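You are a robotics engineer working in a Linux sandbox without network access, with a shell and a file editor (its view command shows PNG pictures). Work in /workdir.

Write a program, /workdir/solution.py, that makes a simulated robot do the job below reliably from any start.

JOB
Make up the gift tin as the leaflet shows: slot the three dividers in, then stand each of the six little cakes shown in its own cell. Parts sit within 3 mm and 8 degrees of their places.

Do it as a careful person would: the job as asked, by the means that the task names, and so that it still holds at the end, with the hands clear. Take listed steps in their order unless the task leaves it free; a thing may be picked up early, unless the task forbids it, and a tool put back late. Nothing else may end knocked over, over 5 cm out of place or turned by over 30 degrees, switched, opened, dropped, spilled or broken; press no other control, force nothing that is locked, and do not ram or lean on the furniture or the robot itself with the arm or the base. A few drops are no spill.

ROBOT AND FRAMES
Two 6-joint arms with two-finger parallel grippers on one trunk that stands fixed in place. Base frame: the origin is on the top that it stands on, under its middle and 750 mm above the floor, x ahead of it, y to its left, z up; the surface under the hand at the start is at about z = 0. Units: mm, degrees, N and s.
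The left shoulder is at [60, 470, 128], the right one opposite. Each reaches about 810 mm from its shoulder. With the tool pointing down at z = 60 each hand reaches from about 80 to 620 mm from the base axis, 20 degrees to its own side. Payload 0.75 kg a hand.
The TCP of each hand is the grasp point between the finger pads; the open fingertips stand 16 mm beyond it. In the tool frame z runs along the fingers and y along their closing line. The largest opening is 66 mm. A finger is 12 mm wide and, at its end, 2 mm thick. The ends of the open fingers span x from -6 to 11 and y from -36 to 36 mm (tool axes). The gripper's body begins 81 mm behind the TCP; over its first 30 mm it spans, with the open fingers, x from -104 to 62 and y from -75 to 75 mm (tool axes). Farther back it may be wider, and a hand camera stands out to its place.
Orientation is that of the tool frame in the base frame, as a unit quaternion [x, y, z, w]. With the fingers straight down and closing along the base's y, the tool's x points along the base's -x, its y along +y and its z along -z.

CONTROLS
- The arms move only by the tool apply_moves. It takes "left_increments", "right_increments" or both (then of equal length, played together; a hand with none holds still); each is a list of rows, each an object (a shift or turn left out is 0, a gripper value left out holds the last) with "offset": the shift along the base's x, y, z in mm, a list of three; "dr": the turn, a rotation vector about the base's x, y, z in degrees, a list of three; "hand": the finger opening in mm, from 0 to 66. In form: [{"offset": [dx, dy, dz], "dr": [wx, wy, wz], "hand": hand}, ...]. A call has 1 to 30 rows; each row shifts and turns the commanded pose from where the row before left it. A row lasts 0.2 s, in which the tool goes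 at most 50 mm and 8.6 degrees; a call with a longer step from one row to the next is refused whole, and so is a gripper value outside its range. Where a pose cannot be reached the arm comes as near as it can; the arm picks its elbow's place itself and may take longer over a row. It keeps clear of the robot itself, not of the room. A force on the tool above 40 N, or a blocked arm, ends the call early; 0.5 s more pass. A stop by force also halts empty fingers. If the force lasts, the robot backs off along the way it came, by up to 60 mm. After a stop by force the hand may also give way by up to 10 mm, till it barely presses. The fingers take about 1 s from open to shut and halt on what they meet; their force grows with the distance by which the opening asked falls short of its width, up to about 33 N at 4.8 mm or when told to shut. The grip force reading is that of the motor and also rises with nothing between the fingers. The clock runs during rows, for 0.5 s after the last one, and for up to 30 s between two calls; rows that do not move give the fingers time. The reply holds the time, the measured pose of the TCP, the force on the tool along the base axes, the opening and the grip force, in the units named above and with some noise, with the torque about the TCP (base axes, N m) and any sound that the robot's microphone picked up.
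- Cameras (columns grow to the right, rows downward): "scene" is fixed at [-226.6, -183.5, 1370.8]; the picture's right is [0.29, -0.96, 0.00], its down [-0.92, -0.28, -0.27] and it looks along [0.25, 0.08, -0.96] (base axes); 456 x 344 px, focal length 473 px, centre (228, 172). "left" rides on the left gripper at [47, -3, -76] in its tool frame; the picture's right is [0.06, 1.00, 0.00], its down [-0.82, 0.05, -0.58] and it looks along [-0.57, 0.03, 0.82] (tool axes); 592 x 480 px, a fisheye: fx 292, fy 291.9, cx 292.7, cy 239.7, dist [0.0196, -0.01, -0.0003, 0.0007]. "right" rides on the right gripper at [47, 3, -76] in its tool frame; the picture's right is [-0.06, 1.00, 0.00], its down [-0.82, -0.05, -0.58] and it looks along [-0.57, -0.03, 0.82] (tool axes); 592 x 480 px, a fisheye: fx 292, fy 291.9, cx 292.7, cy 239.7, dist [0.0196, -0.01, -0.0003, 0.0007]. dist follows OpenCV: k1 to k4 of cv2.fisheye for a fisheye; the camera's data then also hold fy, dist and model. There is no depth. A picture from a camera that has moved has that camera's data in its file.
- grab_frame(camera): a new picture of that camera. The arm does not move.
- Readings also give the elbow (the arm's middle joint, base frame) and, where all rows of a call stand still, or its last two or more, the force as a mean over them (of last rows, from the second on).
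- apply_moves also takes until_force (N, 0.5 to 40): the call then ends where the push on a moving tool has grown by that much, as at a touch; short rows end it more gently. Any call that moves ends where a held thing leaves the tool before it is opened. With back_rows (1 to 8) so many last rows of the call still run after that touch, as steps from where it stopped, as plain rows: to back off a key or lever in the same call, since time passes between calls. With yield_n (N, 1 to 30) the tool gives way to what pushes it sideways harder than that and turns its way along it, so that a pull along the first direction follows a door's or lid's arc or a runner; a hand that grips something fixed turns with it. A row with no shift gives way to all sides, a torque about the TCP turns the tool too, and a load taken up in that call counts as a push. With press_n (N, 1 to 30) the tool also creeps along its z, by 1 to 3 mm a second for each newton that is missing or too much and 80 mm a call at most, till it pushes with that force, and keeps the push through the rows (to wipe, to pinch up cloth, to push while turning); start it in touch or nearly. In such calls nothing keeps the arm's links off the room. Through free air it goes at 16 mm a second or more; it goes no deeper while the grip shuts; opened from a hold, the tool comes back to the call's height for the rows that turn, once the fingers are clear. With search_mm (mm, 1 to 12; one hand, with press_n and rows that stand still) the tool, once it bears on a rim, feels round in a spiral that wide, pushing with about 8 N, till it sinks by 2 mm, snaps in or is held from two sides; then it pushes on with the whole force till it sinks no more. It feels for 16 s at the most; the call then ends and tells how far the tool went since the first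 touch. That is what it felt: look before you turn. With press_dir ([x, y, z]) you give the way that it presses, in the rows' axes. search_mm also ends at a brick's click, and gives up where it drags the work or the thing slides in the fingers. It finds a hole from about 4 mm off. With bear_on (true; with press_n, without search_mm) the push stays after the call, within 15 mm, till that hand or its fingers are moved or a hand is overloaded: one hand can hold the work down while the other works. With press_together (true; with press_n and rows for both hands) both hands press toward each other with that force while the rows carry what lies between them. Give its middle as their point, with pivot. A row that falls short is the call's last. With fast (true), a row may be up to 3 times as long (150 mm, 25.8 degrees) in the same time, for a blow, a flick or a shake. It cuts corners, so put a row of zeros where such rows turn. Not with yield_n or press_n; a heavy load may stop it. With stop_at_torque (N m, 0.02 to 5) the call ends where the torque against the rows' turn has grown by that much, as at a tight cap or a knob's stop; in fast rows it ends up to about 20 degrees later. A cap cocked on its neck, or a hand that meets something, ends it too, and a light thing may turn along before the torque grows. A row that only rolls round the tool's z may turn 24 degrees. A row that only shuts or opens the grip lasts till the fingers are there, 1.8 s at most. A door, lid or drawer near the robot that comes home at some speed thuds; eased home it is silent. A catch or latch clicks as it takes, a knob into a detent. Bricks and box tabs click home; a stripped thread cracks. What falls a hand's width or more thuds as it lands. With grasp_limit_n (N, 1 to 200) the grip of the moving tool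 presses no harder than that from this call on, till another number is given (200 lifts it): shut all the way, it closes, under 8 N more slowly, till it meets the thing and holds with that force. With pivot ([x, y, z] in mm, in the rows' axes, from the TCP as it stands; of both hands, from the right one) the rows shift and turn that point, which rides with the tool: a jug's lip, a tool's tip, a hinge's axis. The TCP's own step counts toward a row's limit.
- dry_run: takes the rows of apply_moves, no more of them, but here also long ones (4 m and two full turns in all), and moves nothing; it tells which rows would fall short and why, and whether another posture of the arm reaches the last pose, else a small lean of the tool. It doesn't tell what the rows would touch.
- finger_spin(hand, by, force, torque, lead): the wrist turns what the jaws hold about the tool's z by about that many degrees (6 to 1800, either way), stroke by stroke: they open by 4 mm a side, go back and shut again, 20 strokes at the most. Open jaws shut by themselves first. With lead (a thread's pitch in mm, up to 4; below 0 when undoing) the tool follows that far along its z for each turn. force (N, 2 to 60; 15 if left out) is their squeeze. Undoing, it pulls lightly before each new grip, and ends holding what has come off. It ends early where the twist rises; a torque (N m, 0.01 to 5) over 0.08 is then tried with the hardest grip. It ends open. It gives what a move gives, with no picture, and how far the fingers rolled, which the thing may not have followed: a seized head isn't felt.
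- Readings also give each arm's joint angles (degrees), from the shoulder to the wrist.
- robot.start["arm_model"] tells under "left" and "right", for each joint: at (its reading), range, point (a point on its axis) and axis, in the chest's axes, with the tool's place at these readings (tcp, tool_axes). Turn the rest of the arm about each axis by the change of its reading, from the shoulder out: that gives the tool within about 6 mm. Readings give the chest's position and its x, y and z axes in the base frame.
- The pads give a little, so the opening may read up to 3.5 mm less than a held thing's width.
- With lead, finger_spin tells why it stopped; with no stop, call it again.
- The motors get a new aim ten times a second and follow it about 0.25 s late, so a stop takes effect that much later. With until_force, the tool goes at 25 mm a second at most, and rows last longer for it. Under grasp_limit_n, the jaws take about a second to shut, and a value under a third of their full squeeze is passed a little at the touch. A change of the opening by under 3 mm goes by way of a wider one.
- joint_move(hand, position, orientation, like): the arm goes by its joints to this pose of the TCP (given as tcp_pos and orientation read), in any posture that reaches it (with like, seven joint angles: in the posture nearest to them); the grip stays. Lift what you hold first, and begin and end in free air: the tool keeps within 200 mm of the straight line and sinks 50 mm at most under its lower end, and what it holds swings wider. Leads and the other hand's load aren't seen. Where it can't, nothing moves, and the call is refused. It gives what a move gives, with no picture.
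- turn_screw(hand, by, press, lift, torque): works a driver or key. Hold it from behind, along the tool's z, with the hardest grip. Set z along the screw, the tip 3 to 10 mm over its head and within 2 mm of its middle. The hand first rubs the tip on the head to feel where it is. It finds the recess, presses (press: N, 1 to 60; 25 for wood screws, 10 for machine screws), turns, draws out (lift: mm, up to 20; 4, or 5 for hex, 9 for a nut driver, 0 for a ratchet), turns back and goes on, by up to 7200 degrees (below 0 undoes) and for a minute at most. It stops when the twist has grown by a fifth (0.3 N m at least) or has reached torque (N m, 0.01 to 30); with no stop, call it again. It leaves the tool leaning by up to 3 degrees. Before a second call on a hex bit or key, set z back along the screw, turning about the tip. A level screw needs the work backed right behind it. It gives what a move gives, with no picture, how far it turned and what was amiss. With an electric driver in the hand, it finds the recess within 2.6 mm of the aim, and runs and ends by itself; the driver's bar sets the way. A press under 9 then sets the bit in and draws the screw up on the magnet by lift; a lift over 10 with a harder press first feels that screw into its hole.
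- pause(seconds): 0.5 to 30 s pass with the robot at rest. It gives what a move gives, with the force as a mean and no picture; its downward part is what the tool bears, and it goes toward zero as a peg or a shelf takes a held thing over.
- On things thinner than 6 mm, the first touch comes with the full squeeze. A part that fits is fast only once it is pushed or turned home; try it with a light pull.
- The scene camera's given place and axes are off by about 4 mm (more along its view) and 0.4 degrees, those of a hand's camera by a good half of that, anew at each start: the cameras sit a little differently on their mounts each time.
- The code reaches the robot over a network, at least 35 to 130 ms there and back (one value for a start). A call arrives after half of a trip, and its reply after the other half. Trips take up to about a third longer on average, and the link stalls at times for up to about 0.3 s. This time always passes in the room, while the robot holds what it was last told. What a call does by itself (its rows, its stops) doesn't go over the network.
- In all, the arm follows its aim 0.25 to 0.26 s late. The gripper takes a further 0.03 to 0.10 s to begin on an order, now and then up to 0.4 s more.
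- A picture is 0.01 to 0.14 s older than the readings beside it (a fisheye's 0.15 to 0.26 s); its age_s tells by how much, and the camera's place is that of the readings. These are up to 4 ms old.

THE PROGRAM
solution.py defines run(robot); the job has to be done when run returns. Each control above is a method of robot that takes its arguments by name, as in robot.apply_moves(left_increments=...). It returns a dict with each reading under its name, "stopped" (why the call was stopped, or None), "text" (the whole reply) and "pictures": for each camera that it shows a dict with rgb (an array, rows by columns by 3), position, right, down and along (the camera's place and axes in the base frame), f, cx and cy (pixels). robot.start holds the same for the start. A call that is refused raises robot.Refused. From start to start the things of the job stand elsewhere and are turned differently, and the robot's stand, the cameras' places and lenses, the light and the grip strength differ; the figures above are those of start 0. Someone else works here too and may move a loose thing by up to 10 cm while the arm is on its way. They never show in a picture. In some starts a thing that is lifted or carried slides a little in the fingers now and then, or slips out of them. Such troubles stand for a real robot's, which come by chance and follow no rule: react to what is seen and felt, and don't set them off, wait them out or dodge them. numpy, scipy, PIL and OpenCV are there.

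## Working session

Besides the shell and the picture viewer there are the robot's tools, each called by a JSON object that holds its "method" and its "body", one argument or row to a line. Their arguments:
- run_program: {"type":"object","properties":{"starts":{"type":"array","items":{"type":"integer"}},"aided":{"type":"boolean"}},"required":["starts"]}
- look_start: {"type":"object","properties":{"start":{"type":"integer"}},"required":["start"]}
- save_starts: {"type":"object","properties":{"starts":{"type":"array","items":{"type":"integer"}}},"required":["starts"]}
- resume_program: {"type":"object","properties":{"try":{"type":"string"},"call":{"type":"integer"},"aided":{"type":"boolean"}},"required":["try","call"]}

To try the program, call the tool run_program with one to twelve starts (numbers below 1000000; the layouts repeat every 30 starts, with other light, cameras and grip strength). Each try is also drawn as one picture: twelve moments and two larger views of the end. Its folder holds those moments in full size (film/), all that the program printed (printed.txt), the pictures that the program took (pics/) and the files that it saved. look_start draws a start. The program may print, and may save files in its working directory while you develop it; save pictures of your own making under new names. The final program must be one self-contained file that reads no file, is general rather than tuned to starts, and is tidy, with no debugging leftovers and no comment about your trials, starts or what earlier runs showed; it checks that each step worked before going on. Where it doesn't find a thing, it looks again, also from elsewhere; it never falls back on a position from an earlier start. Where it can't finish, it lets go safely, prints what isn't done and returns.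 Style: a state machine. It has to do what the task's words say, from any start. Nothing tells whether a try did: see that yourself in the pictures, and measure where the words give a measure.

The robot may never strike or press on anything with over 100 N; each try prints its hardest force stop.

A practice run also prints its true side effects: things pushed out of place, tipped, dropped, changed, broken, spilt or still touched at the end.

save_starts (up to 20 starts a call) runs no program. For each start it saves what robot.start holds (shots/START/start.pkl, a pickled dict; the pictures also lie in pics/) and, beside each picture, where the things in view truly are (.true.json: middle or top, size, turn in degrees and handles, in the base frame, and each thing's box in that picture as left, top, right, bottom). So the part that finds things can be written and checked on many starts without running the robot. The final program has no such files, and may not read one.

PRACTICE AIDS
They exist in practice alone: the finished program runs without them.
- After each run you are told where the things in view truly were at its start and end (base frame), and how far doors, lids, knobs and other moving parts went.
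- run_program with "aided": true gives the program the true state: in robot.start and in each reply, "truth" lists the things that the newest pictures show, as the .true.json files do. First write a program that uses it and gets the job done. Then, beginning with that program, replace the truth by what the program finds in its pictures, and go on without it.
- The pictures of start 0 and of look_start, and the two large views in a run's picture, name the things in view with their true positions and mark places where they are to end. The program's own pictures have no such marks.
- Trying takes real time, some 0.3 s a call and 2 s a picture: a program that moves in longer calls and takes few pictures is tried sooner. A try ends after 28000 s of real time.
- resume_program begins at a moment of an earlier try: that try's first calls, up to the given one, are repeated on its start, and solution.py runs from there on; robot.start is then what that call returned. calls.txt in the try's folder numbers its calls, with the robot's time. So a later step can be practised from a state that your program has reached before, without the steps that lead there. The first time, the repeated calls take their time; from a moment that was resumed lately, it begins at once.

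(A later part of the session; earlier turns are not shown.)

```bash
cd /workdir && wc -l src/*.py && cat src/10_geometry.py src/30_arm.py
```

```text
   169 src/10_geometry.py
   297 src/20_vision.py
   319 src/30_arm.py
    87 src/40_things.py
   292 src/45_parts.py
   189 src/50_scene.py
   199 src/60_moves.py
   373 src/70_job.py
    73 src/dev_head.py
     2 src/dev_main.py
    34 src/exp1.py
    12 src/exp2.py
    29 src/exp3.py
    31 src/exp4.py
  2106 total
"""Make up the gift tin: slot the three dividers in, then stand the six cakes in their cells.

The arms' readings are off by millimetres and degrees, so all fine work is done by sight.
Each picture of a hand's camera is matched to the edges of the board and the tin; that tells
where the hand truly is and teaches the arm its own errors. The job itself is a state machine.
Units are mm and degrees throughout.
"""
import functools
import itertools
import math
from collections import Counter, namedtuple
from enum import Enum, auto

import cv2
import numpy as np
from scipy import linalg, ndimage
from scipy.sparse.csgraph import dijkstra
from scipy.spatial.distance import cdist
from scipy.spatial.transform import Rotation

# ---------------------------------------------------------------- geometry

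X, Y, Z = np.eye(3)


def first(pair):
    return pair[0]


def cheapest(options, further, limit=math.inf):
    """Of (cost, option) pairs, the one that costs least with further(option) added, or (inf, None)."""
    best = math.inf, None
    for cost, option in sorted(options, key=first):
        if cost >= min(best[0], limit):
            break
        best = min(best, (cost + further(option), option), key=first)
    return best


def turn(vector):
    """Rotation matrix of a rotation vector."""
    return cv2.Rodrigues(np.radians(np.asarray(vector, float)))[0]


def turn_vector(matrix):
    return Rotation.from_matrix(matrix).as_rotvec(degrees=True)


def unit(vectors):
    return vectors / (np.linalg.norm(vectors, axis=-1, keepdims=True) + 1e-12)


def angle_between(a, b):
    return np.degrees(np.arccos(np.clip(unit(a) @ unit(b), -1, 1)))


def heading(vector):
    return np.degrees(np.arctan2(vector[1], vector[0]))


def wrap(angle, period=360):
    return (angle + period / 2) % period - period / 2


def ramp(values, zero_at, one_at):
    return np.clip((values - zero_at) / (one_at - zero_at), 0, 1)


class Pose:
    """A frame: its origin p and its axes, the columns of R."""

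    def __init__(self, p=(0, 0, 0), R=np.eye(3)):
        self.p = np.array(p, float)
        self.R = R

    def __matmul__(self, other):
        return Pose(self.p + self.R @ other.p, self.R @ other.R)

    def inverse(self):
        return Pose(-self.p @ self.R, self.R.T)

    def to_world(self, points):
        return np.asarray(points, float) @ self.R.T + self.p

    def to_local(self, points):
        return (np.asarray(points, float) - self.p) @ self.R

    def shifted(self, shift):
        return Pose(self.p + shift, self.R)

    def nudged(self, step):
        """Shifted by step[:3] and turned about its origin by step[3:6]."""
        return Pose(self.p + step[:3], turn(step[3:6]) @ self.R)

    def moved(self, step):
        """The same, along and about its own axes."""
        return self @ Pose().nudged(step)

    def spun(self, angle):
        return self @ Pose(R=turn(Z * angle))

    def slid(self, step):
        """Moved in the level plane by (x, y, yaw)."""
        return Pose(self.p + (step[0], step[1], 0), turn(Z * step[2]) @ self.R)

    def step_from(self, other):
        return np.r_[self.p - other.p, turn_vector(self.R @ other.R.T)]

    @property
    def tilt(self):
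        return angle_between(self.R[:, 2], Z)


def facing(place, direction):
    """The frame at place whose z has this direction and whose y is level."""
    return Pose(place, turn(Z * heading(direction)) @ turn(Y * angle_between(direction, Z)))


def pointing_down(place, yaw=0.0, lean=0.0):
    """Tool pose with the fingers down; a positive lean makes its camera look more steeply."""
    return Pose(place, turn(Z * yaw) @ turn(Y * (180 + lean)))


class Solid(namedtuple("Solid", "pose half round", defaults=(False,))):
    """A box, or a cylinder about its z."""

    def distance(self, points):
        local = np.abs(self.pose.to_local(points))
        if self.round:
            local[..., 0], local[..., 1] = np.hypot(local[..., 0], local[..., 1]), 0
        beyond = local - self.half
        return np.linalg.norm(np.maximum(beyond, 0), axis=-1) + np.minimum(beyond.max(-1), 0)

    def hides(self, eye, points):
        start = self.pose.to_local(eye)
        way = self.pose.to_local(points) - start + 1e-9
        if self.round:  # as a box that faces the eye
            start, way = (vectors @ turn(Z * heading(start)) for vectors in (start, way))
        low, high = (-np.array(self.half) - start) / way, (self.half - start) / way
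        enter, leave = np.minimum(low, high).max(-1), np.maximum(low, high).min(-1)
        return (enter < leave) & (enter > 0) & (enter < 1)

    def skin(self, spacing):
        """Points all over the box's faces."""
        grid = lattice(*(np.linspace(-half, half, int(2 * half / spacing) + 2) for half in self.half)).reshape(-1, 3)
        return self.pose.to_world(grid[np.isclose(np.abs(grid), self.half).any(1)])

    def carried_by(self, pose):
        return self._replace(pose=pose @ self.pose)


def lattice(*axes):
    return np.stack(np.meshgrid(*axes, indexing="ij"), -1)


def hidden(solids, eye, points):
    return sum((solid.hides(eye, points) for solid in solids), np.zeros(points.shape[:-1])) > 0


def clearance(solids, points, enough=60.0):
    """Least distance between the solids and the points, counted up to enough."""
    middle = points.mean(0)
    radius = np.linalg.norm(points - middle, axis=1).max()
    for solid in solids:
        if math.dist(middle, solid.pose.p) - math.hypot(*solid.half) - radius < enough:
            enough = min(enough, solid.distance(points).min())
    return enough


# ---------------------------------------------------------------- the arms

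OPEN = 66.0
STILL = {"offset": [0, 0, 0]}
TIP = np.array([3.1, 0.0, 16.0])  # middle between the fingertips, tool frame

# Corners of one finger in the tool frame; y counts from the face of its tip.
FINGER_BLADE = np.array([(8, 0, 16), (8, 2, 16), (-1.8, 0, 16), (-1.8, 2, 16),
                         (20, 6, -42), (20, 27, -42), (-23, 6, -42), (-23, 27, -42)])
FINGER_ROOT = np.array([(x, y, z) for x, z in ((28, -40), (34, -52), (-23, -42), (-31, -68), (10, -80))
                        for y in (6, 29)])
FINGER_LINES = [((8.7, 3.5, 12.4), (14.82, 16.82, -18.2), (1, 0.5, 1)),
                ((6, -0.1, 16), (0, -0.1, 16), (0, -1, 0)),
                ((-3.46, 0.33, 11.4), (-17.73, 4.32, -27.7), (0, -1, 0))]

# Finger rail, small camera, large camera and wrist.
HAND = [Solid(Pose(centre), half) for centre, half in (((0, 0, -96), (34, 75, 15)), ((47, 0, -86), (15, 16, 14)),
                                                       ((-75, 0, -121), (36, 25, 26)), ((0, 0, -170), (36, 36, 60)))]
FOREARM = Solid(Pose((0, 0, 150)), (32, 32, 175))
HAND_SKIN, FOREARM_SKIN = np.vstack([solid.skin(18) for solid in HAND]), FOREARM.skin(35)


class Trouble(Exception):
    """A step did not work."""


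class TinMoved(Trouble):
    pass


def on_finger(points, opening, side):
    return (np.asarray(points, float) + Y * opening / 2) * (1, side, 1)


@functools.cache
def finger_skin(opening):
    blade = np.linspace(FINGER_BLADE[:4], FINGER_BLADE[4:], 15)
    outside = (blade[:, 1] + blade[:, 3]) / 2
    finger = np.vstack([blade.reshape(-1, 3), outside, FINGER_ROOT])
    return np.vstack([on_finger(finger, opening, side) for side in (-1, 1)])


class Linkage:
    """Kinematics of one arm: waist, shoulder, elbow, forearm roll, wrist bend, wrist roll."""

    def __init__(self, model, chest):
        points = np.array(model["point"], float)
        self.sense = np.sign(model["axis"][0][2])
        self.shoulder = points[1] + chest
        upper_arm = points[3] - points[1]
        self.upper = np.linalg.norm(upper_arm)
        self.fore = np.linalg.norm(points[5] - points[3])
        self.hand = np.linalg.norm(model["tcp"] - points[5])
        outward = turn(Z * self.sense * model["at"][0])[:, 0]
        self.kink = np.degrees(np.arctan2(upper_arm @ outward, upper_arm[2])) - model["at"][1]
        self.limits = np.delete(np.array(model["range"], float), 2, 0) + (6, -6)
        self.limits[2, 0] = self.kink + 17  # short of a stretched elbow
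        self.limits[4, 0] = 14  # short of a straight wrist

    def chain(self, q):
        """Points on the six joints, their axes, and the tool's pose."""
        waist = turn(Z * self.sense * q[0])
        elbow = self.shoulder + waist @ turn(Y * (q[1] + self.kink))[:, 2] * self.upper
        forearm = waist @ turn(Y * (q[1] + q[2])) @ turn(Z * self.sense * q[3])
        wrist = elbow + forearm[:, 2] * self.fore
        tool = forearm @ turn(Y * q[4]) @ turn(Z * self.sense * q[5])
        points = np.array([self.shoulder, self.shoulder, elbow, wrist, wrist, wrist])
        axes = np.array([self.sense * Z, waist[:, 1], waist[:, 1], self.sense * forearm[:, 2], forearm[:, 1],
                         self.sense * tool[:, 2]])
        return points, axes, Pose(wrist + tool[:, 2] * self.hand, tool)

    def tool(self, q):
        return self.chain(q)[2]

    def jacobian(self, q):
        points, axes, tool = self.chain(q)
        return np.c_[np.radians(np.cross(axes, tool.p - points)), axes].T

    def droop(self, q):
        """How far the hand's weight pulls each joint off its command."""
        points, axes, tool = self.chain(q)
        levers = (axes * np.cross(tool.to_world((-10, 0, -125)) - points, Z)).sum(1)
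        return levers * (0, 0.0024, 0.0012, 0.01, 0.011, 0)

    def joints(self, pose):
        wrist = pose.p - self.hand * pose.R[:, 2] - self.shoulder
        span = np.linalg.norm(wrist)

        def corner(near, far):
            return np.degrees(np.arccos(np.clip((near ** 2 + span ** 2 - far ** 2) / (2 * near * span), -1, 1)))

        shoulder = angle_between(wrist, Z) - corner(self.upper, self.fore) - self.kink
        forearm = angle_between(wrist, Z) + corner(self.fore, self.upper)
        rest = (turn(Z * heading(wrist)) @ turn(Y * forearm)).T @ pose.R
        return np.array([self.sense * heading(wrist), shoulder, forearm - shoulder, self.sense * heading(rest[:, 2]),
                         angle_between(rest[:, 2], Z), self.sense * heading((-rest[2, 0], rest[2, 1]))])

    def margin(self, q):
        """Degrees left to the nearest joint limit."""
        return min((q - self.limits[:, 0]).min(), (self.limits[:, 1] - q).min())


class Calibration:
    """Gaussian process over the joint angles for the true tool pose less the one that is read."""

    JOINT_OFFSET = np.array([1.5, 1.2, 1.5, 3.5, 3.5, 5.0]) ** 2
    JOINT_WAVE = 0.35 ** 2
    CONSTANT = np.array([7, 7, 1, 0.15, 0.15, 0.6]) ** 2
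    REGIONAL = np.array([1.2, 1.2, 1.0, 0.2, 0.2, 0.2]) ** 2
    LOCAL = np.array([0.35, 0.35, 0.3, 0.08, 0.08, 0.08]) ** 2

    def __init__(self, linkage):
        self.linkage = linkage
        self.joints, self.jacobians = np.zeros((0, 6)), np.zeros((0, 6, 6))
        self.information, self.pulls = [], []
        self.weights, self.precision = np.zeros(0), np.zeros((0, 0))

    def kernel(self, q, jacobian, others, jacobians):
        apart = (others - q) ** 2
        by_joint = self.JOINT_OFFSET + self.JOINT_WAVE * np.exp(-apart / (2 * 45 ** 2))
        distance = apart @ np.array([1, 1, 0.4, 0.2, 0.2, 0.05])[:, None]
        direct = (self.CONSTANT + self.REGIONAL * np.exp(-distance / (2 * 20 ** 2))
                  + self.LOCAL * np.exp(-np.sqrt(distance) / 2))
        blocks = (jacobian * by_joint[:, None]) @ jacobians.transpose(0, 2, 1) + direct[:, None] * np.eye(6)
        return blocks.transpose(1, 0, 2).reshape(6, -1)

    def error(self, q):
        return self.kernel(q, self.linkage.jacobian(q), self.joints, self.jacobians) @ self.weights

    def doubt(self, q):
        jacobian = self.linkage.jacobian(q)
        shared = self.kernel(q, jacobian, self.joints, self.jacobians)
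        return (self.kernel(q, jacobian, q[None], jacobian[None]) - shared @ self.precision @ shared.T
                + np.diag(self.LOCAL))

    def learn(self, q, information, pull):
        self.joints = np.r_[self.joints, [q]]
        self.jacobians = np.r_[self.jacobians, [self.linkage.jacobian(q)]]
        self.information.append(information)
        self.pulls.append(pull)
        gram = np.vstack([self.kernel(*seen, self.joints, self.jacobians) for seen in zip(self.joints, self.jacobians)])
        gram += np.diag(np.tile(self.LOCAL / 6, len(self.joints)))
        information = linalg.block_diag(*self.information)
        solved = np.linalg.solve(np.eye(len(gram)) + information @ gram, np.c_[np.concatenate(self.pulls), information])
        self.weights, self.precision = solved[:, 0], solved[:, 1:]


class Lag:
    """Kalman filter for how far each joint rests behind its command: an offset, plus or minus friction."""

    FRICTION = np.array([0.33, 0.63, 0.46, 0.11, 0.09, 0.28])

    def __init__(self):
        self.state = np.r_[np.zeros(6), self.FRICTION]
        self.covariance = spread(*np.ones(6), *self.FRICTION / 8)

    def expected(self, direction):
        return self.state[:6] + self.state[6:] * direction

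    def learn(self, travel, lag, jacobian):
        drift = 0.015 + 0.015 * np.abs(travel).max()
        self.covariance += spread(*np.full(6, drift), *self.FRICTION * drift / 40)
        moved, strain = np.abs(travel) > 0.13, lag - self.state[:6]
        stuck = ~moved & (np.abs(strain) > self.state[6:] - 0.05)
        direction, telling = np.sign(np.where(moved, travel, strain)), moved | stuck
        rows = np.c_[np.eye(6), np.diag(direction)][telling]
        inverse = np.linalg.inv(jacobian)[telling]
        noise = 0.24 ** 2 * inverse @ inverse.T + 0.06 ** 2 * np.eye(len(rows))
        gain = self.covariance @ rows.T @ np.linalg.inv(rows @ self.covariance @ rows.T + noise)
        self.state += gain @ ((lag + 0.05 * stuck * direction)[telling] - rows @ self.state)
        self.state[6:] = np.clip(self.state[6:], 0.6 * self.FRICTION, 1.5 * self.FRICTION)
        self.covariance -= gain @ rows @ self.covariance


class Arm:
    """One arm with its gripper and camera. Poses are true ones, not readings."""

    def __init__(self, robot, side, readings):
        self.robot, self.side, self.readings = robot, side, readings
        self.linkage = Linkage(robot.start["arm_model"][side], np.array(robot.start["chest position"]))
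        self.calibration = Calibration(self.linkage)
        self.home = pointing_down(self.linkage.shoulder * (1, 0.93, 0) + (230, 0, 180))
        self.mount = self.reading.inverse() @ camera_pose(robot.start["pictures"][side])
        self.gain = None
        self.last_view = None
        self.held = self.grip = None  # the part in the fingers, and the tool's pose in that part's frame
        self.restart()

    def restart(self):
        self.lag = Lag()
        self.command = self.linkage.tool(self.joints + self.linkage.droop(self.joints))

    @property
    def joints(self):
        """The joint readings, sharpened by the less coarsely rounded reading of the tool."""
        q = np.delete(self.readings[self.side + "_joint angles"], 2)
        tool = Pose(self.readings[self.side + "_tcp_pos"],
                    Rotation.from_quat(self.readings[self.side + "_orientation"]).as_matrix())
        jacobian = self.linkage.jacobian(q)
        miss = tool.step_from(self.linkage.tool(q))
        return q + np.linalg.solve(jacobian.T @ jacobian + 2 * np.eye(6), jacobian.T @ miss)

    @property
    def reading(self):
        return self.linkage.tool(self.joints)

    @property
    def opening(self):
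        return max(self.readings[self.side + "_gripper_width"], 0)

    @property
    def pose(self):
        return self.pose_at(self.joints)

    @property
    def load(self):
        """The pose of the held part."""
        return self.pose @ self.grip.inverse()

    def pose_at(self, q):
        return self.linkage.tool(q).nudged(self.calibration.error(q))

    def solve(self, pose):
        """Joint readings at which the tool truly has this pose."""
        q = self.linkage.joints(pose)
        for _ in range(2):
            q = self.linkage.joints(pose.nudged(-self.calibration.error(q)))
        return q

    def forearm(self, q):
        elbow, wrist = self.linkage.chain(q)[0][2:4]
        return facing(elbow, wrist - elbow)

    def solids(self):
        fingers = [Solid(Pose((0, 0, z)), (x, self.opening / 2 + y, half))
                   for z, half, x, y in ((6, 10, 11, 10), (-17, 13, 18, 22), (-56, 26, 34, 30))]
        tool = self.pose
        return [solid.carried_by(tool) for solid in fingers + HAND] + [FOREARM.carried_by(self.forearm(self.joints))]

    def send(self, rows, **options):
        reply = self.robot.apply_moves(**{self.side + "_increments": rows}, **options)
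        self.readings.update(reply)
        if reply["stopped"] or "out of reach" in reply["text"]:
            self.restart()
            raise Trouble(f"the {self.side} arm stopped: {reply['stopped'] or 'it can go no farther'}")

    def rows_to(self, q, direction):
        """Rows that command each joint ahead of a posture by its lag when it goes in this direction."""
        target = self.linkage.tool(q + self.linkage.droop(q) + self.lag.expected(direction))
        step, self.command = target.step_from(self.command), target
        count = int(max(np.linalg.norm(step[:3]) / 48, np.linalg.norm(step[3:]) / 8.4)) + 1
        return [{"offset": (step[:3] / count).tolist(), "dr": (step[3:] / count).tolist()}] * count

    def follow(self, path, touching=False):
        """Go through joint postures, one a row. At the end the joints are eased, or they would creep on."""
        path = np.array([self.joints, *path])
        rows, direction = [], np.zeros(6)
        for k, q in enumerate(path[1:], 1):
            travel = path[min(k + 2, len(path) - 1)] - path[max(k - 3, 0)]
            direction = np.where(np.abs(travel) > 0.04, np.sign(travel), direction)
            rows += self.rows_to(q, direction)
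        pulled_to = self.linkage.joints(self.command)
        rows += [STILL, STILL] + self.rows_to(path[-1], 0)
        for start in range(0, len(rows), 30):
            self.send(rows[start:start + 30])
        q = self.joints
        if not touching and np.abs(q - path[-1]).max() < 4:
            travel = np.ptp(path, axis=0) * direction if len(path) > 5 else q - path[0]
            self.lag.learn(travel, pulled_to - self.linkage.droop(q) - q, self.linkage.jacobian(q))

    def line(self, goal, pace=10.0, touching=False):
        """Straight move at so many mm a row."""
        start = self.pose
        step = goal.step_from(start)
        count = int(max(np.linalg.norm(step[:3]), 3 * np.linalg.norm(step[3:])) / pace) + 1
        path = [self.solve(start.nudged(step * (k + 1) / count)) for k in range(count)]
        if min(map(self.linkage.margin, path)) < min(-5, self.linkage.margin(self.joints) - 1):
            raise Trouble(f"out of the {self.side} arm's reach")
        self.follow(path, touching)

    def settle(self, goal, tolerance=0.8, pace=10.0):
        """Go to a pose, and again as long as the sticking joints leave the tool beside it."""
        for _ in range(8):
            self.line(goal, pace)
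            if np.linalg.norm(goal.step_from(self.pose) * (1, 1, 0.5, 0.5, 0.5, 1)) < tolerance:
                return
            tolerance *= 1.1

    def set_fingers(self, opening, force=200):
        self.send([{"hand": float(min(opening, OPEN))}, STILL], grasp_limit_n=force)

    def photograph(self):
        view = View(self.robot.grab_frame(camera=self.side)["pictures"][self.side], self.gain)
        view.camera = self.pose @ self.mount
        self.last_view = view
        return view

    def mask_gripper(self, view):
        rows, columns = np.indices(view.usable.shape)
        view.usable[np.hypot(columns - view.centre[0], rows - view.centre[1]) > 1.02 * view.focal[0]] = 0
        view.usable[-40:] = 0
        for part, side in itertools.product((FINGER_BLADE, FINGER_ROOT), (-1, 1)):
            corners = view.pixels(self.mount.to_local(on_finger(part, self.opening, side)))
            outline = cv2.convexHull(corners.round().astype(np.int32))
            cv2.fillConvexPoly(view.usable, outline, 0)
            cv2.polylines(view.usable, [outline], True, 0, 7)

    def find_mount(self, view):
        """Learn from the fingers' outline how the camera sits on the gripper."""
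        lines = [(on_finger(start, self.opening, side), on_finger(end, self.opening, side), on_finger(out, 0, side))
                 for start, end, out in FINGER_LINES for side in (-1, 1)]
        edges = [straight_edges(lines, finger_edge, 1.5)]
        match = match_edges([Sighting(view, lambda eye: edges, lambda x: self.mount.nudged(x).inverse())],
                            spread(2, 2, 3, 0.15, 0.15, 0.15), (20, 10, 5, 3))
        if match.share > 0.6:
            self.mount = self.mount.nudged(match.x)
        return match.share > 0.6
```

```bash
cd /workdir && cat src/70_job.py
```

```text
# ---------------------------------------------------------------- the job

class State(Enum):
    PREPARE = auto()
    SURVEY = auto()
    READ_LEAFLET = auto()
    NEXT_PART = auto()
    FIND = auto()
    CHECK_FIT = auto()
    CHOOSE_GRIP = auto()
    PICK = auto()
    CARRY = auto()
    SLOT_IN = auto()
    SET_DOWN = auto()
    RELEASE = auto()
    FINAL_CHECK = auto()
    RECOVER = auto()
    FIND_TIN = auto()
    GIVE_UP = auto()
    FINISH = auto()
    DONE = auto()


def from_slant(angle):
    """Rates the direction to a camera by how far it is from so many degrees off the vertical."""
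    return lambda back: abs(angle_between(back, Z) - angle) / 10


def from_direction(direction):
    return lambda back: angle_between(back, np.array(direction, float)) / 15


class Job:
    """The state machine. Each state is the method of its name and returns the next state."""

    PATIENCE = 14  # tries and troubles with one part

    def __init__(self, robot):
        self.robot = robot
        self.scene = Scene(robot)
        self.planner = Planner(self.scene)
        self.order = list(self.scene.dividers)
        self.part = self.plan = None
        self.efforts = Counter()
        self.checked = False

    def run(self):
        state = State.PREPARE
        while state is not State.DONE:
            trace('STATE', state.name, self.part and self.part.name)
            try:
                state = getattr(self, state.name.lower())()
            except (Trouble, self.robot.Refused) as trouble:
                print(f"{state.name.lower()}: {trouble}")
                trace('TROUBLE', trouble)
                state = self.after(state, trouble)
        undone = [part.name for part in self.order if not part.placed] + ["the cakes"] * (len(self.order) == 3)
        print("Not done: " + ", ".join(undone) if undone else "The gift tin is made up.")

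    def after(self, state, trouble):
        self.efforts[self.part] += 1
        if state in (State.PICK, State.CARRY):
            self.planner.failed_grips.append(self.plan.source @ self.plan.grip)
        if state in (State.GIVE_UP, State.FINISH):
            return State.FINISH if state is State.GIVE_UP else State.DONE
        if self.efforts[self.part] > self.PATIENCE:
            return State.GIVE_UP
        if self.part is None:
            return State.PREPARE
        return State.FIND_TIN if isinstance(trouble, TinMoved) else State.RECOVER

    # ---- getting to know the table

    def prepare(self):
        for arm in self.scene.arms:
            arm.line(arm.home, 40)
            if not arm.find_mount(arm.photograph()):
                raise Trouble(f"the {arm.side} camera does not see its fingers")
            arm.mask_gripper(arm.last_view)
        return State.SURVEY

    def survey(self):
        scene = self.scene
        overview = scene.overview()
        if not (scene.find_board(overview) and scene.find_tin(overview)):
            raise Trouble("the board and the tin are not in sight")
        trace('BOARD', scene.board)
        views = []
        for arm in scene.arms:
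            side = np.sign(arm.home.p[1])
            self.planner.travel(arm, pointing_down(scene.board.to_world((0, side * 200, 200)), -side * 70, 15))
            views += scene.look(arm)
            arm.gain = views[-1].gain
            self.planner.travel(arm, pointing_down(scene.board.to_world((0, side * 120, 190)), -side * 80))
            views += scene.look(arm)
            if self.planner.aim(arm, ring(STAND_RADIUS + 10, 20, 12), 280, from_direction((1, side, 1.5))):
                views += scene.look(arm)
            self.planner.park(arm)
        scene.find_stand(views)
        scene.locate_loose(views)
        return State.READ_LEAFLET

    def read_leaflet(self):
        scene, views = self.scene, []
        for y in (40, -100, 180):
            foot = scene.board.to_world(np.linspace((170, y - 260, 0), (170, y + 260, 0), 15))
            views += self.look_at(foot, 260, from_direction((-1, 0, 1)))
            scene.find_leaflet(views)
            if scene.leaflet:
                panel = (scene.leaflet @ PANEL).to_world([cell.p * (1, 1, 0) for cell in CELLS])
                views += self.look_at(panel, 200, from_direction((-1, 0, 0.7)))
                cakes = scene.read_panel(views[-1])
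                if cakes:
                    for cake, cell in zip(cakes, CELLS):
                        cake.place = cell
                    self.order += cakes
                    return State.NEXT_PART
        raise Trouble("the leaflet can't be read")

    def look_at(self, points, distance, dislike, but=None):
        """A picture by the nearer hand if it can get there, else by the other one, as a list."""
        for arm in self.scene.arms_by_nearness(points.mean(0)):
            self.planner.park(self.scene.other(arm))
            if self.planner.aim(arm, points, distance, dislike, but):
                return self.scene.look(arm)
        return []

    # ---- one part after the other

    def next_part(self):
        for self.part in self.order:
            if not self.part.placed:
                return State.FIND
        return State.FINISH if self.checked else State.FINAL_CHECK

    def find(self):
        """Look closely at the part; if it isn't there, search the table outward from where it was."""
        scene, part = self.scene, self.part
        last_seen = (part.pose or scene.board).p
        spots = scene.board.to_world(lattice((-300, -150, 20), range(-340, 341, 170), [20]).reshape(-1, 3))
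        spots = sorted([last_seen, *spots[spots[:, 0] > -60]], key=lambda spot: math.dist(spot, last_seen))
        while not (part.pose and self.inspect(part)):
            if not spots:
                raise Trouble(f"the {part.name} is nowhere to be seen")
            scene.locate_loose(self.look_at(spots.pop(0) + ring(110, 0, 12), 270, from_slant(10), part))
        return State.CHECK_FIT

    def inspect(self, part):
        """Measure a part in two close pictures from different sides, a cake in its cell in one from above."""
        scene, views = self.scene, []

        def slant():
            return 45 if isinstance(part, Divider) else 0 if scene.misfit(part) < 6 else 25

        def dislike(back):
            alike = sum(ramp(angle_between(back, view.camera.p - part.pose.p), 45, 0) for view in views)
            return 6 * alike + from_slant(slant())(back) + 3 * abs(back @ part.pose.R[:, 0]) * isinstance(part, Divider)

        for _ in range(4):
            aimed_at = part.pose.p
            views += self.look_at(part.pose.to_world(part.body.skin(40)), 180, dislike, part)
            scene.locate(part, views)
            if not part.pose:
                break
            if math.dist(part.pose.p, aimed_at) > 20:
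                views.clear()
            if len(views) >= (2 if slant() else 1):
                scene.locate_loose(views, but=part)
                return True
        return False

    def check_fit(self):
        trace('MISFIT', self.part.name, self.scene.misfit(self.part), (self.scene.tin @ self.part.place).inverse() @ self.part.pose)
        handling = self.part.handling
        self.part.placed = self.scene.misfit(self.part) < (handling.fair_fit if self.checked else handling.good_fit)
        if self.part.placed:
            return State.NEXT_PART
        self.efforts[self.part] += 1
        return State.CHOOSE_GRIP if self.efforts[self.part] <= self.PATIENCE else State.GIVE_UP

    def choose_grip(self):
        scene, part = self.scene, self.part
        if isinstance(part, Divider):
            scene.clips.setdefault(part, Solid(part.pose.shifted(-Z * part.pose.p[2]), (part.length / 2, 7, 18)))
            self.plan = self.planner.into(part, part.place)
            if not self.plan and part is scene.dividers[1]:
                self.plan = self.planner.into(part, scene.dividers[2].place)  # the other arm takes it on from there
        else:
            self.plan = part.pose.tilt < 5 and self.planner.into(part, part.place) or self.planner.aside(part)
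        if not self.plan:
            raise Trouble(f"there is no way to take the {part.name}")
        trace('PLAN', self.plan.arm.side, part.pose @ self.plan.grip, self.plan.opening, self.goal @ self.plan.grip, self.goal)
        return State.PICK

    @property
    def goal(self):
        return self.scene.tin @ self.plan.goal if self.plan.in_tin else self.plan.goal

    def pick(self):
        scene, part, (arm, grip, opening, source, *_) = self.scene, self.part, self.plan
        self.checked = False
        self.planner.park(scene.other(arm))
        arm.set_fingers(opening)
        self.planner.travel(arm, hovering(part.pose @ grip, HOVER + 15))
        for _ in range(3):
            arm.settle(hovering(part.pose @ grip), 1.5)
            if not scene.track(part, scene.look(arm)) or math.dist(part.pose.p, source.p) > 8:
                raise Trouble(f"the {part.name} is no longer where it was")
            if math.dist(hovering(part.pose @ grip).p, arm.pose.p) < 3:
                break
        arm.settle(part.pose @ grip, 1.2, 6)
        arm.set_fingers(0, part.handling.force)
        trace('GRIP', arm.opening, arm.readings[arm.side + '_grip_force'], (part.pose @ grip).step_from(arm.pose))
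        if arm.opening > part.width + 5:
            raise Trouble(f"the fingers met something beside the {part.name}")
        offset = arm.pose.to_local(part.pose.p)
        arm.held, arm.grip = part, Pose((offset[0], grip.inverse().p[1], offset[2]), grip.R.T).inverse()
        return State.CARRY

    def holds(self, arm):
        return arm.opening > self.part.handling.felt or self.scene.measure_hold(arm)

    def check_hold(self, *arms):
        if not (self.scene.measure_hold(*arms) or self.holds(arms[0])):
            raise Trouble(f"the {self.part.name} is not in the fingers")

    def carry(self):
        arm, part = self.plan.arm, self.part
        arm.line(arm.pose.shifted(Z * max(50 - arm.load.to_world(part.points)[:, 2].min(), 0)), 8)
        if not self.holds(arm):
            raise Trouble(f"the {part.name} did not come along")
        self.planner.travel(arm, Pose((*self.goal.p[:2], 68), self.goal.R) @ arm.grip)
        return State.SLOT_IN if isinstance(part, Divider) else State.SET_DOWN

    def watch(self, pose):
        """Have the free hand watch the held divider at this pose from the side. Returns the arms that see it."""
        arm, part = self.plan.arm, self.part
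        other = self.scene.other(arm)
        part.pose = arm.load
        watching = self.planner.aim(other, pose.to_world(part.body.skin(40)), 220,
                                    lambda back: from_slant(50)(back) + 5 * (1 - abs(back @ pose.R[:, 1])), part)
        return (arm, other) if watching else (arm,)

    def align(self, arms, offset, tolerance):
        """Bring the held part to its goal, moved by offset, by sight."""
        arm = arms[0]
        for attempt in range(5):
            arm.settle(self.goal @ offset @ arm.grip)
            self.check_hold(*arms)
            trace('ALIGN', self.part.misfit(self.goal @ offset), Pose().step_from(self.part.pose.inverse() @ self.goal @ offset))
            if self.part.misfit(self.goal @ offset) < tolerance + 0.2 * attempt:
                return
        raise Trouble(f"the {self.part.name} could not be lined up")

    def slot_in(self):
        """Dip one end into the tin, ease it against the wall there, then lower the other end and push home."""
        arm, part = self.plan.arm, self.part

        def stage(along, height, dip):
            return Pose((along, 0, height), turn(Y * math.degrees(dip / part.length)))

        def go(*where):
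            arm.line(self.goal @ stage(*where) @ arm.grip, 2, touching=where[1] < 20)
            trace(' stage', *where, Pose().step_from(arm.load.inverse() @ self.goal @ stage(*where)))
            return self.goal.to_local(arm.load.p)[0]

        arms = self.watch(self.goal @ stage(0, 33, 0))
        self.check_hold(*arms)
        self.align(arms, stage(-1.5, 33, 7), 1.3)
        along = go(-1.5, 24, 7)
        for _ in range(4):
            if along < 0.2:
                along = go(0.7, 24, 7)
        go(max(along + 0.3, 0.7), 15, 0)
        self.scene.tin_doubt += spread(1, 1, 0.5)
        self.check_hold(*arms)
        trace('DIPPED', part.misfit(self.goal @ stage(0, 15, 0)), Pose().step_from(part.pose.inverse() @ self.goal))
        if part.misfit(self.goal @ stage(0, 15, 0)) > 5:
            raise Trouble(f"the {part.name} caught on the tin")
        go(0, -2, 0)
        return State.RELEASE

    def set_down(self):
        """Lower the part till it stands; lift it a little and try again while it comes down beside its goal."""
        arm = self.plan.arm
        self.check_hold(arm)
        arm.settle(self.goal.shifted(Z * 32) @ arm.grip, 1.5)
        if self.plan.in_tin:
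            self.align([arm], Pose(Z * 6), 2)
        for tolerance in (0.9, 1.1, 1.3, 1.5, 1.5):
            arm.settle(self.goal.shifted(Z * 4) @ arm.grip, 1.2)
            for depth in (1, 2, 3):
                if arm.load.p[2] > self.goal.p[2] + 0.4:
                    arm.line(self.goal.shifted(-Z * depth) @ arm.grip, 2, touching=True)
            judged = self.plan.in_tin and self.scene.measure_hold(arm, standing_at=self.goal.p[2])
            trace('SEATED', arm.load.step_from(self.goal), self.part.misfit(self.goal))
            if not judged or self.part.misfit(self.goal) < tolerance:
                break
        return State.RELEASE

    def release(self):
        arm, part = self.plan.arm, self.part
        arm.set_fingers(part.width + part.handling.release + 12 * (not self.plan.in_tin))
        arm.held = None
        part.pose, part.was_placed = self.goal, self.plan.in_tin
        self.withdraw(arm)
        return State.FIND

    def withdraw(self, arm):
        """Back an empty hand out along its fingers, and open it once it is clear."""
        if arm.pose.to_world(TIP)[2] < 55:
            back = hovering(arm.pose)
            arm.line(back.shifted(Z * max(55 - back.to_world(TIP)[2], 0)), 6)
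            self.scene.tin_doubt += spread(1, 1, 0.5)
        arm.set_fingers(OPEN)

    def final_check(self):
        """Look at the whole tin from above; what seems to have moved is looked at closely once more."""
        scene = self.scene
        views = self.look_at(scene.tin.to_world([cell.p for cell in CELLS]), 260, from_slant(0))
        for part in self.order:
            scene.locate(part, views)
            part.placed = bool(views and part.pose) and scene.misfit(part) < part.handling.fair_fit
            trace('FINAL', part.name, part.pose and scene.misfit(part))
        self.checked = True
        return State.NEXT_PART

    # ---- when something has gone wrong, and the end

    def recover(self):
        for arm in self.scene.arms:
            if arm.held and self.holds(arm):
                return State.CARRY
            self.empty(arm)
        return State.FIND

    def empty(self, arm):
        if arm.held:
            arm.held.pose = Pose((*arm.load.p[:2], 25), arm.load.R)
        arm.held = None
        if arm.opening < OPEN - 3:
            arm.set_fingers(max(arm.opening + 4, self.part.width + self.part.handling.release))
            self.withdraw(arm)

    def find_tin(self):
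        scene = self.scene
        for arm in scene.arms:
            arm.line(arm.pose.shifted(Z * max(90 - arm.pose.p[2], 0)))
            self.planner.park(arm)
        scene.tin_doubt = spread(10, 10, 5)
        scene.find_tin(scene.overview())
        self.look_at(scene.tin.to_world(TIN_EDGES[0].points[::8]), 260, from_slant(25))
        return State.RECOVER

    def give_up(self):
        """Put a part that is still held back where it was taken."""
        if self.plan and self.plan.arm.held:
            self.plan = self.plan._replace(goal=self.plan.source, in_tin=False)
            self.carry()
            self.set_down()
            self.release()
        return State.FINISH

    def finish(self):
        for arm in self.scene.arms:
            self.empty(arm)
            if self.scene.tin:
                self.planner.park(arm)
        return State.DONE


def run(robot):
    Job(robot).run()
```

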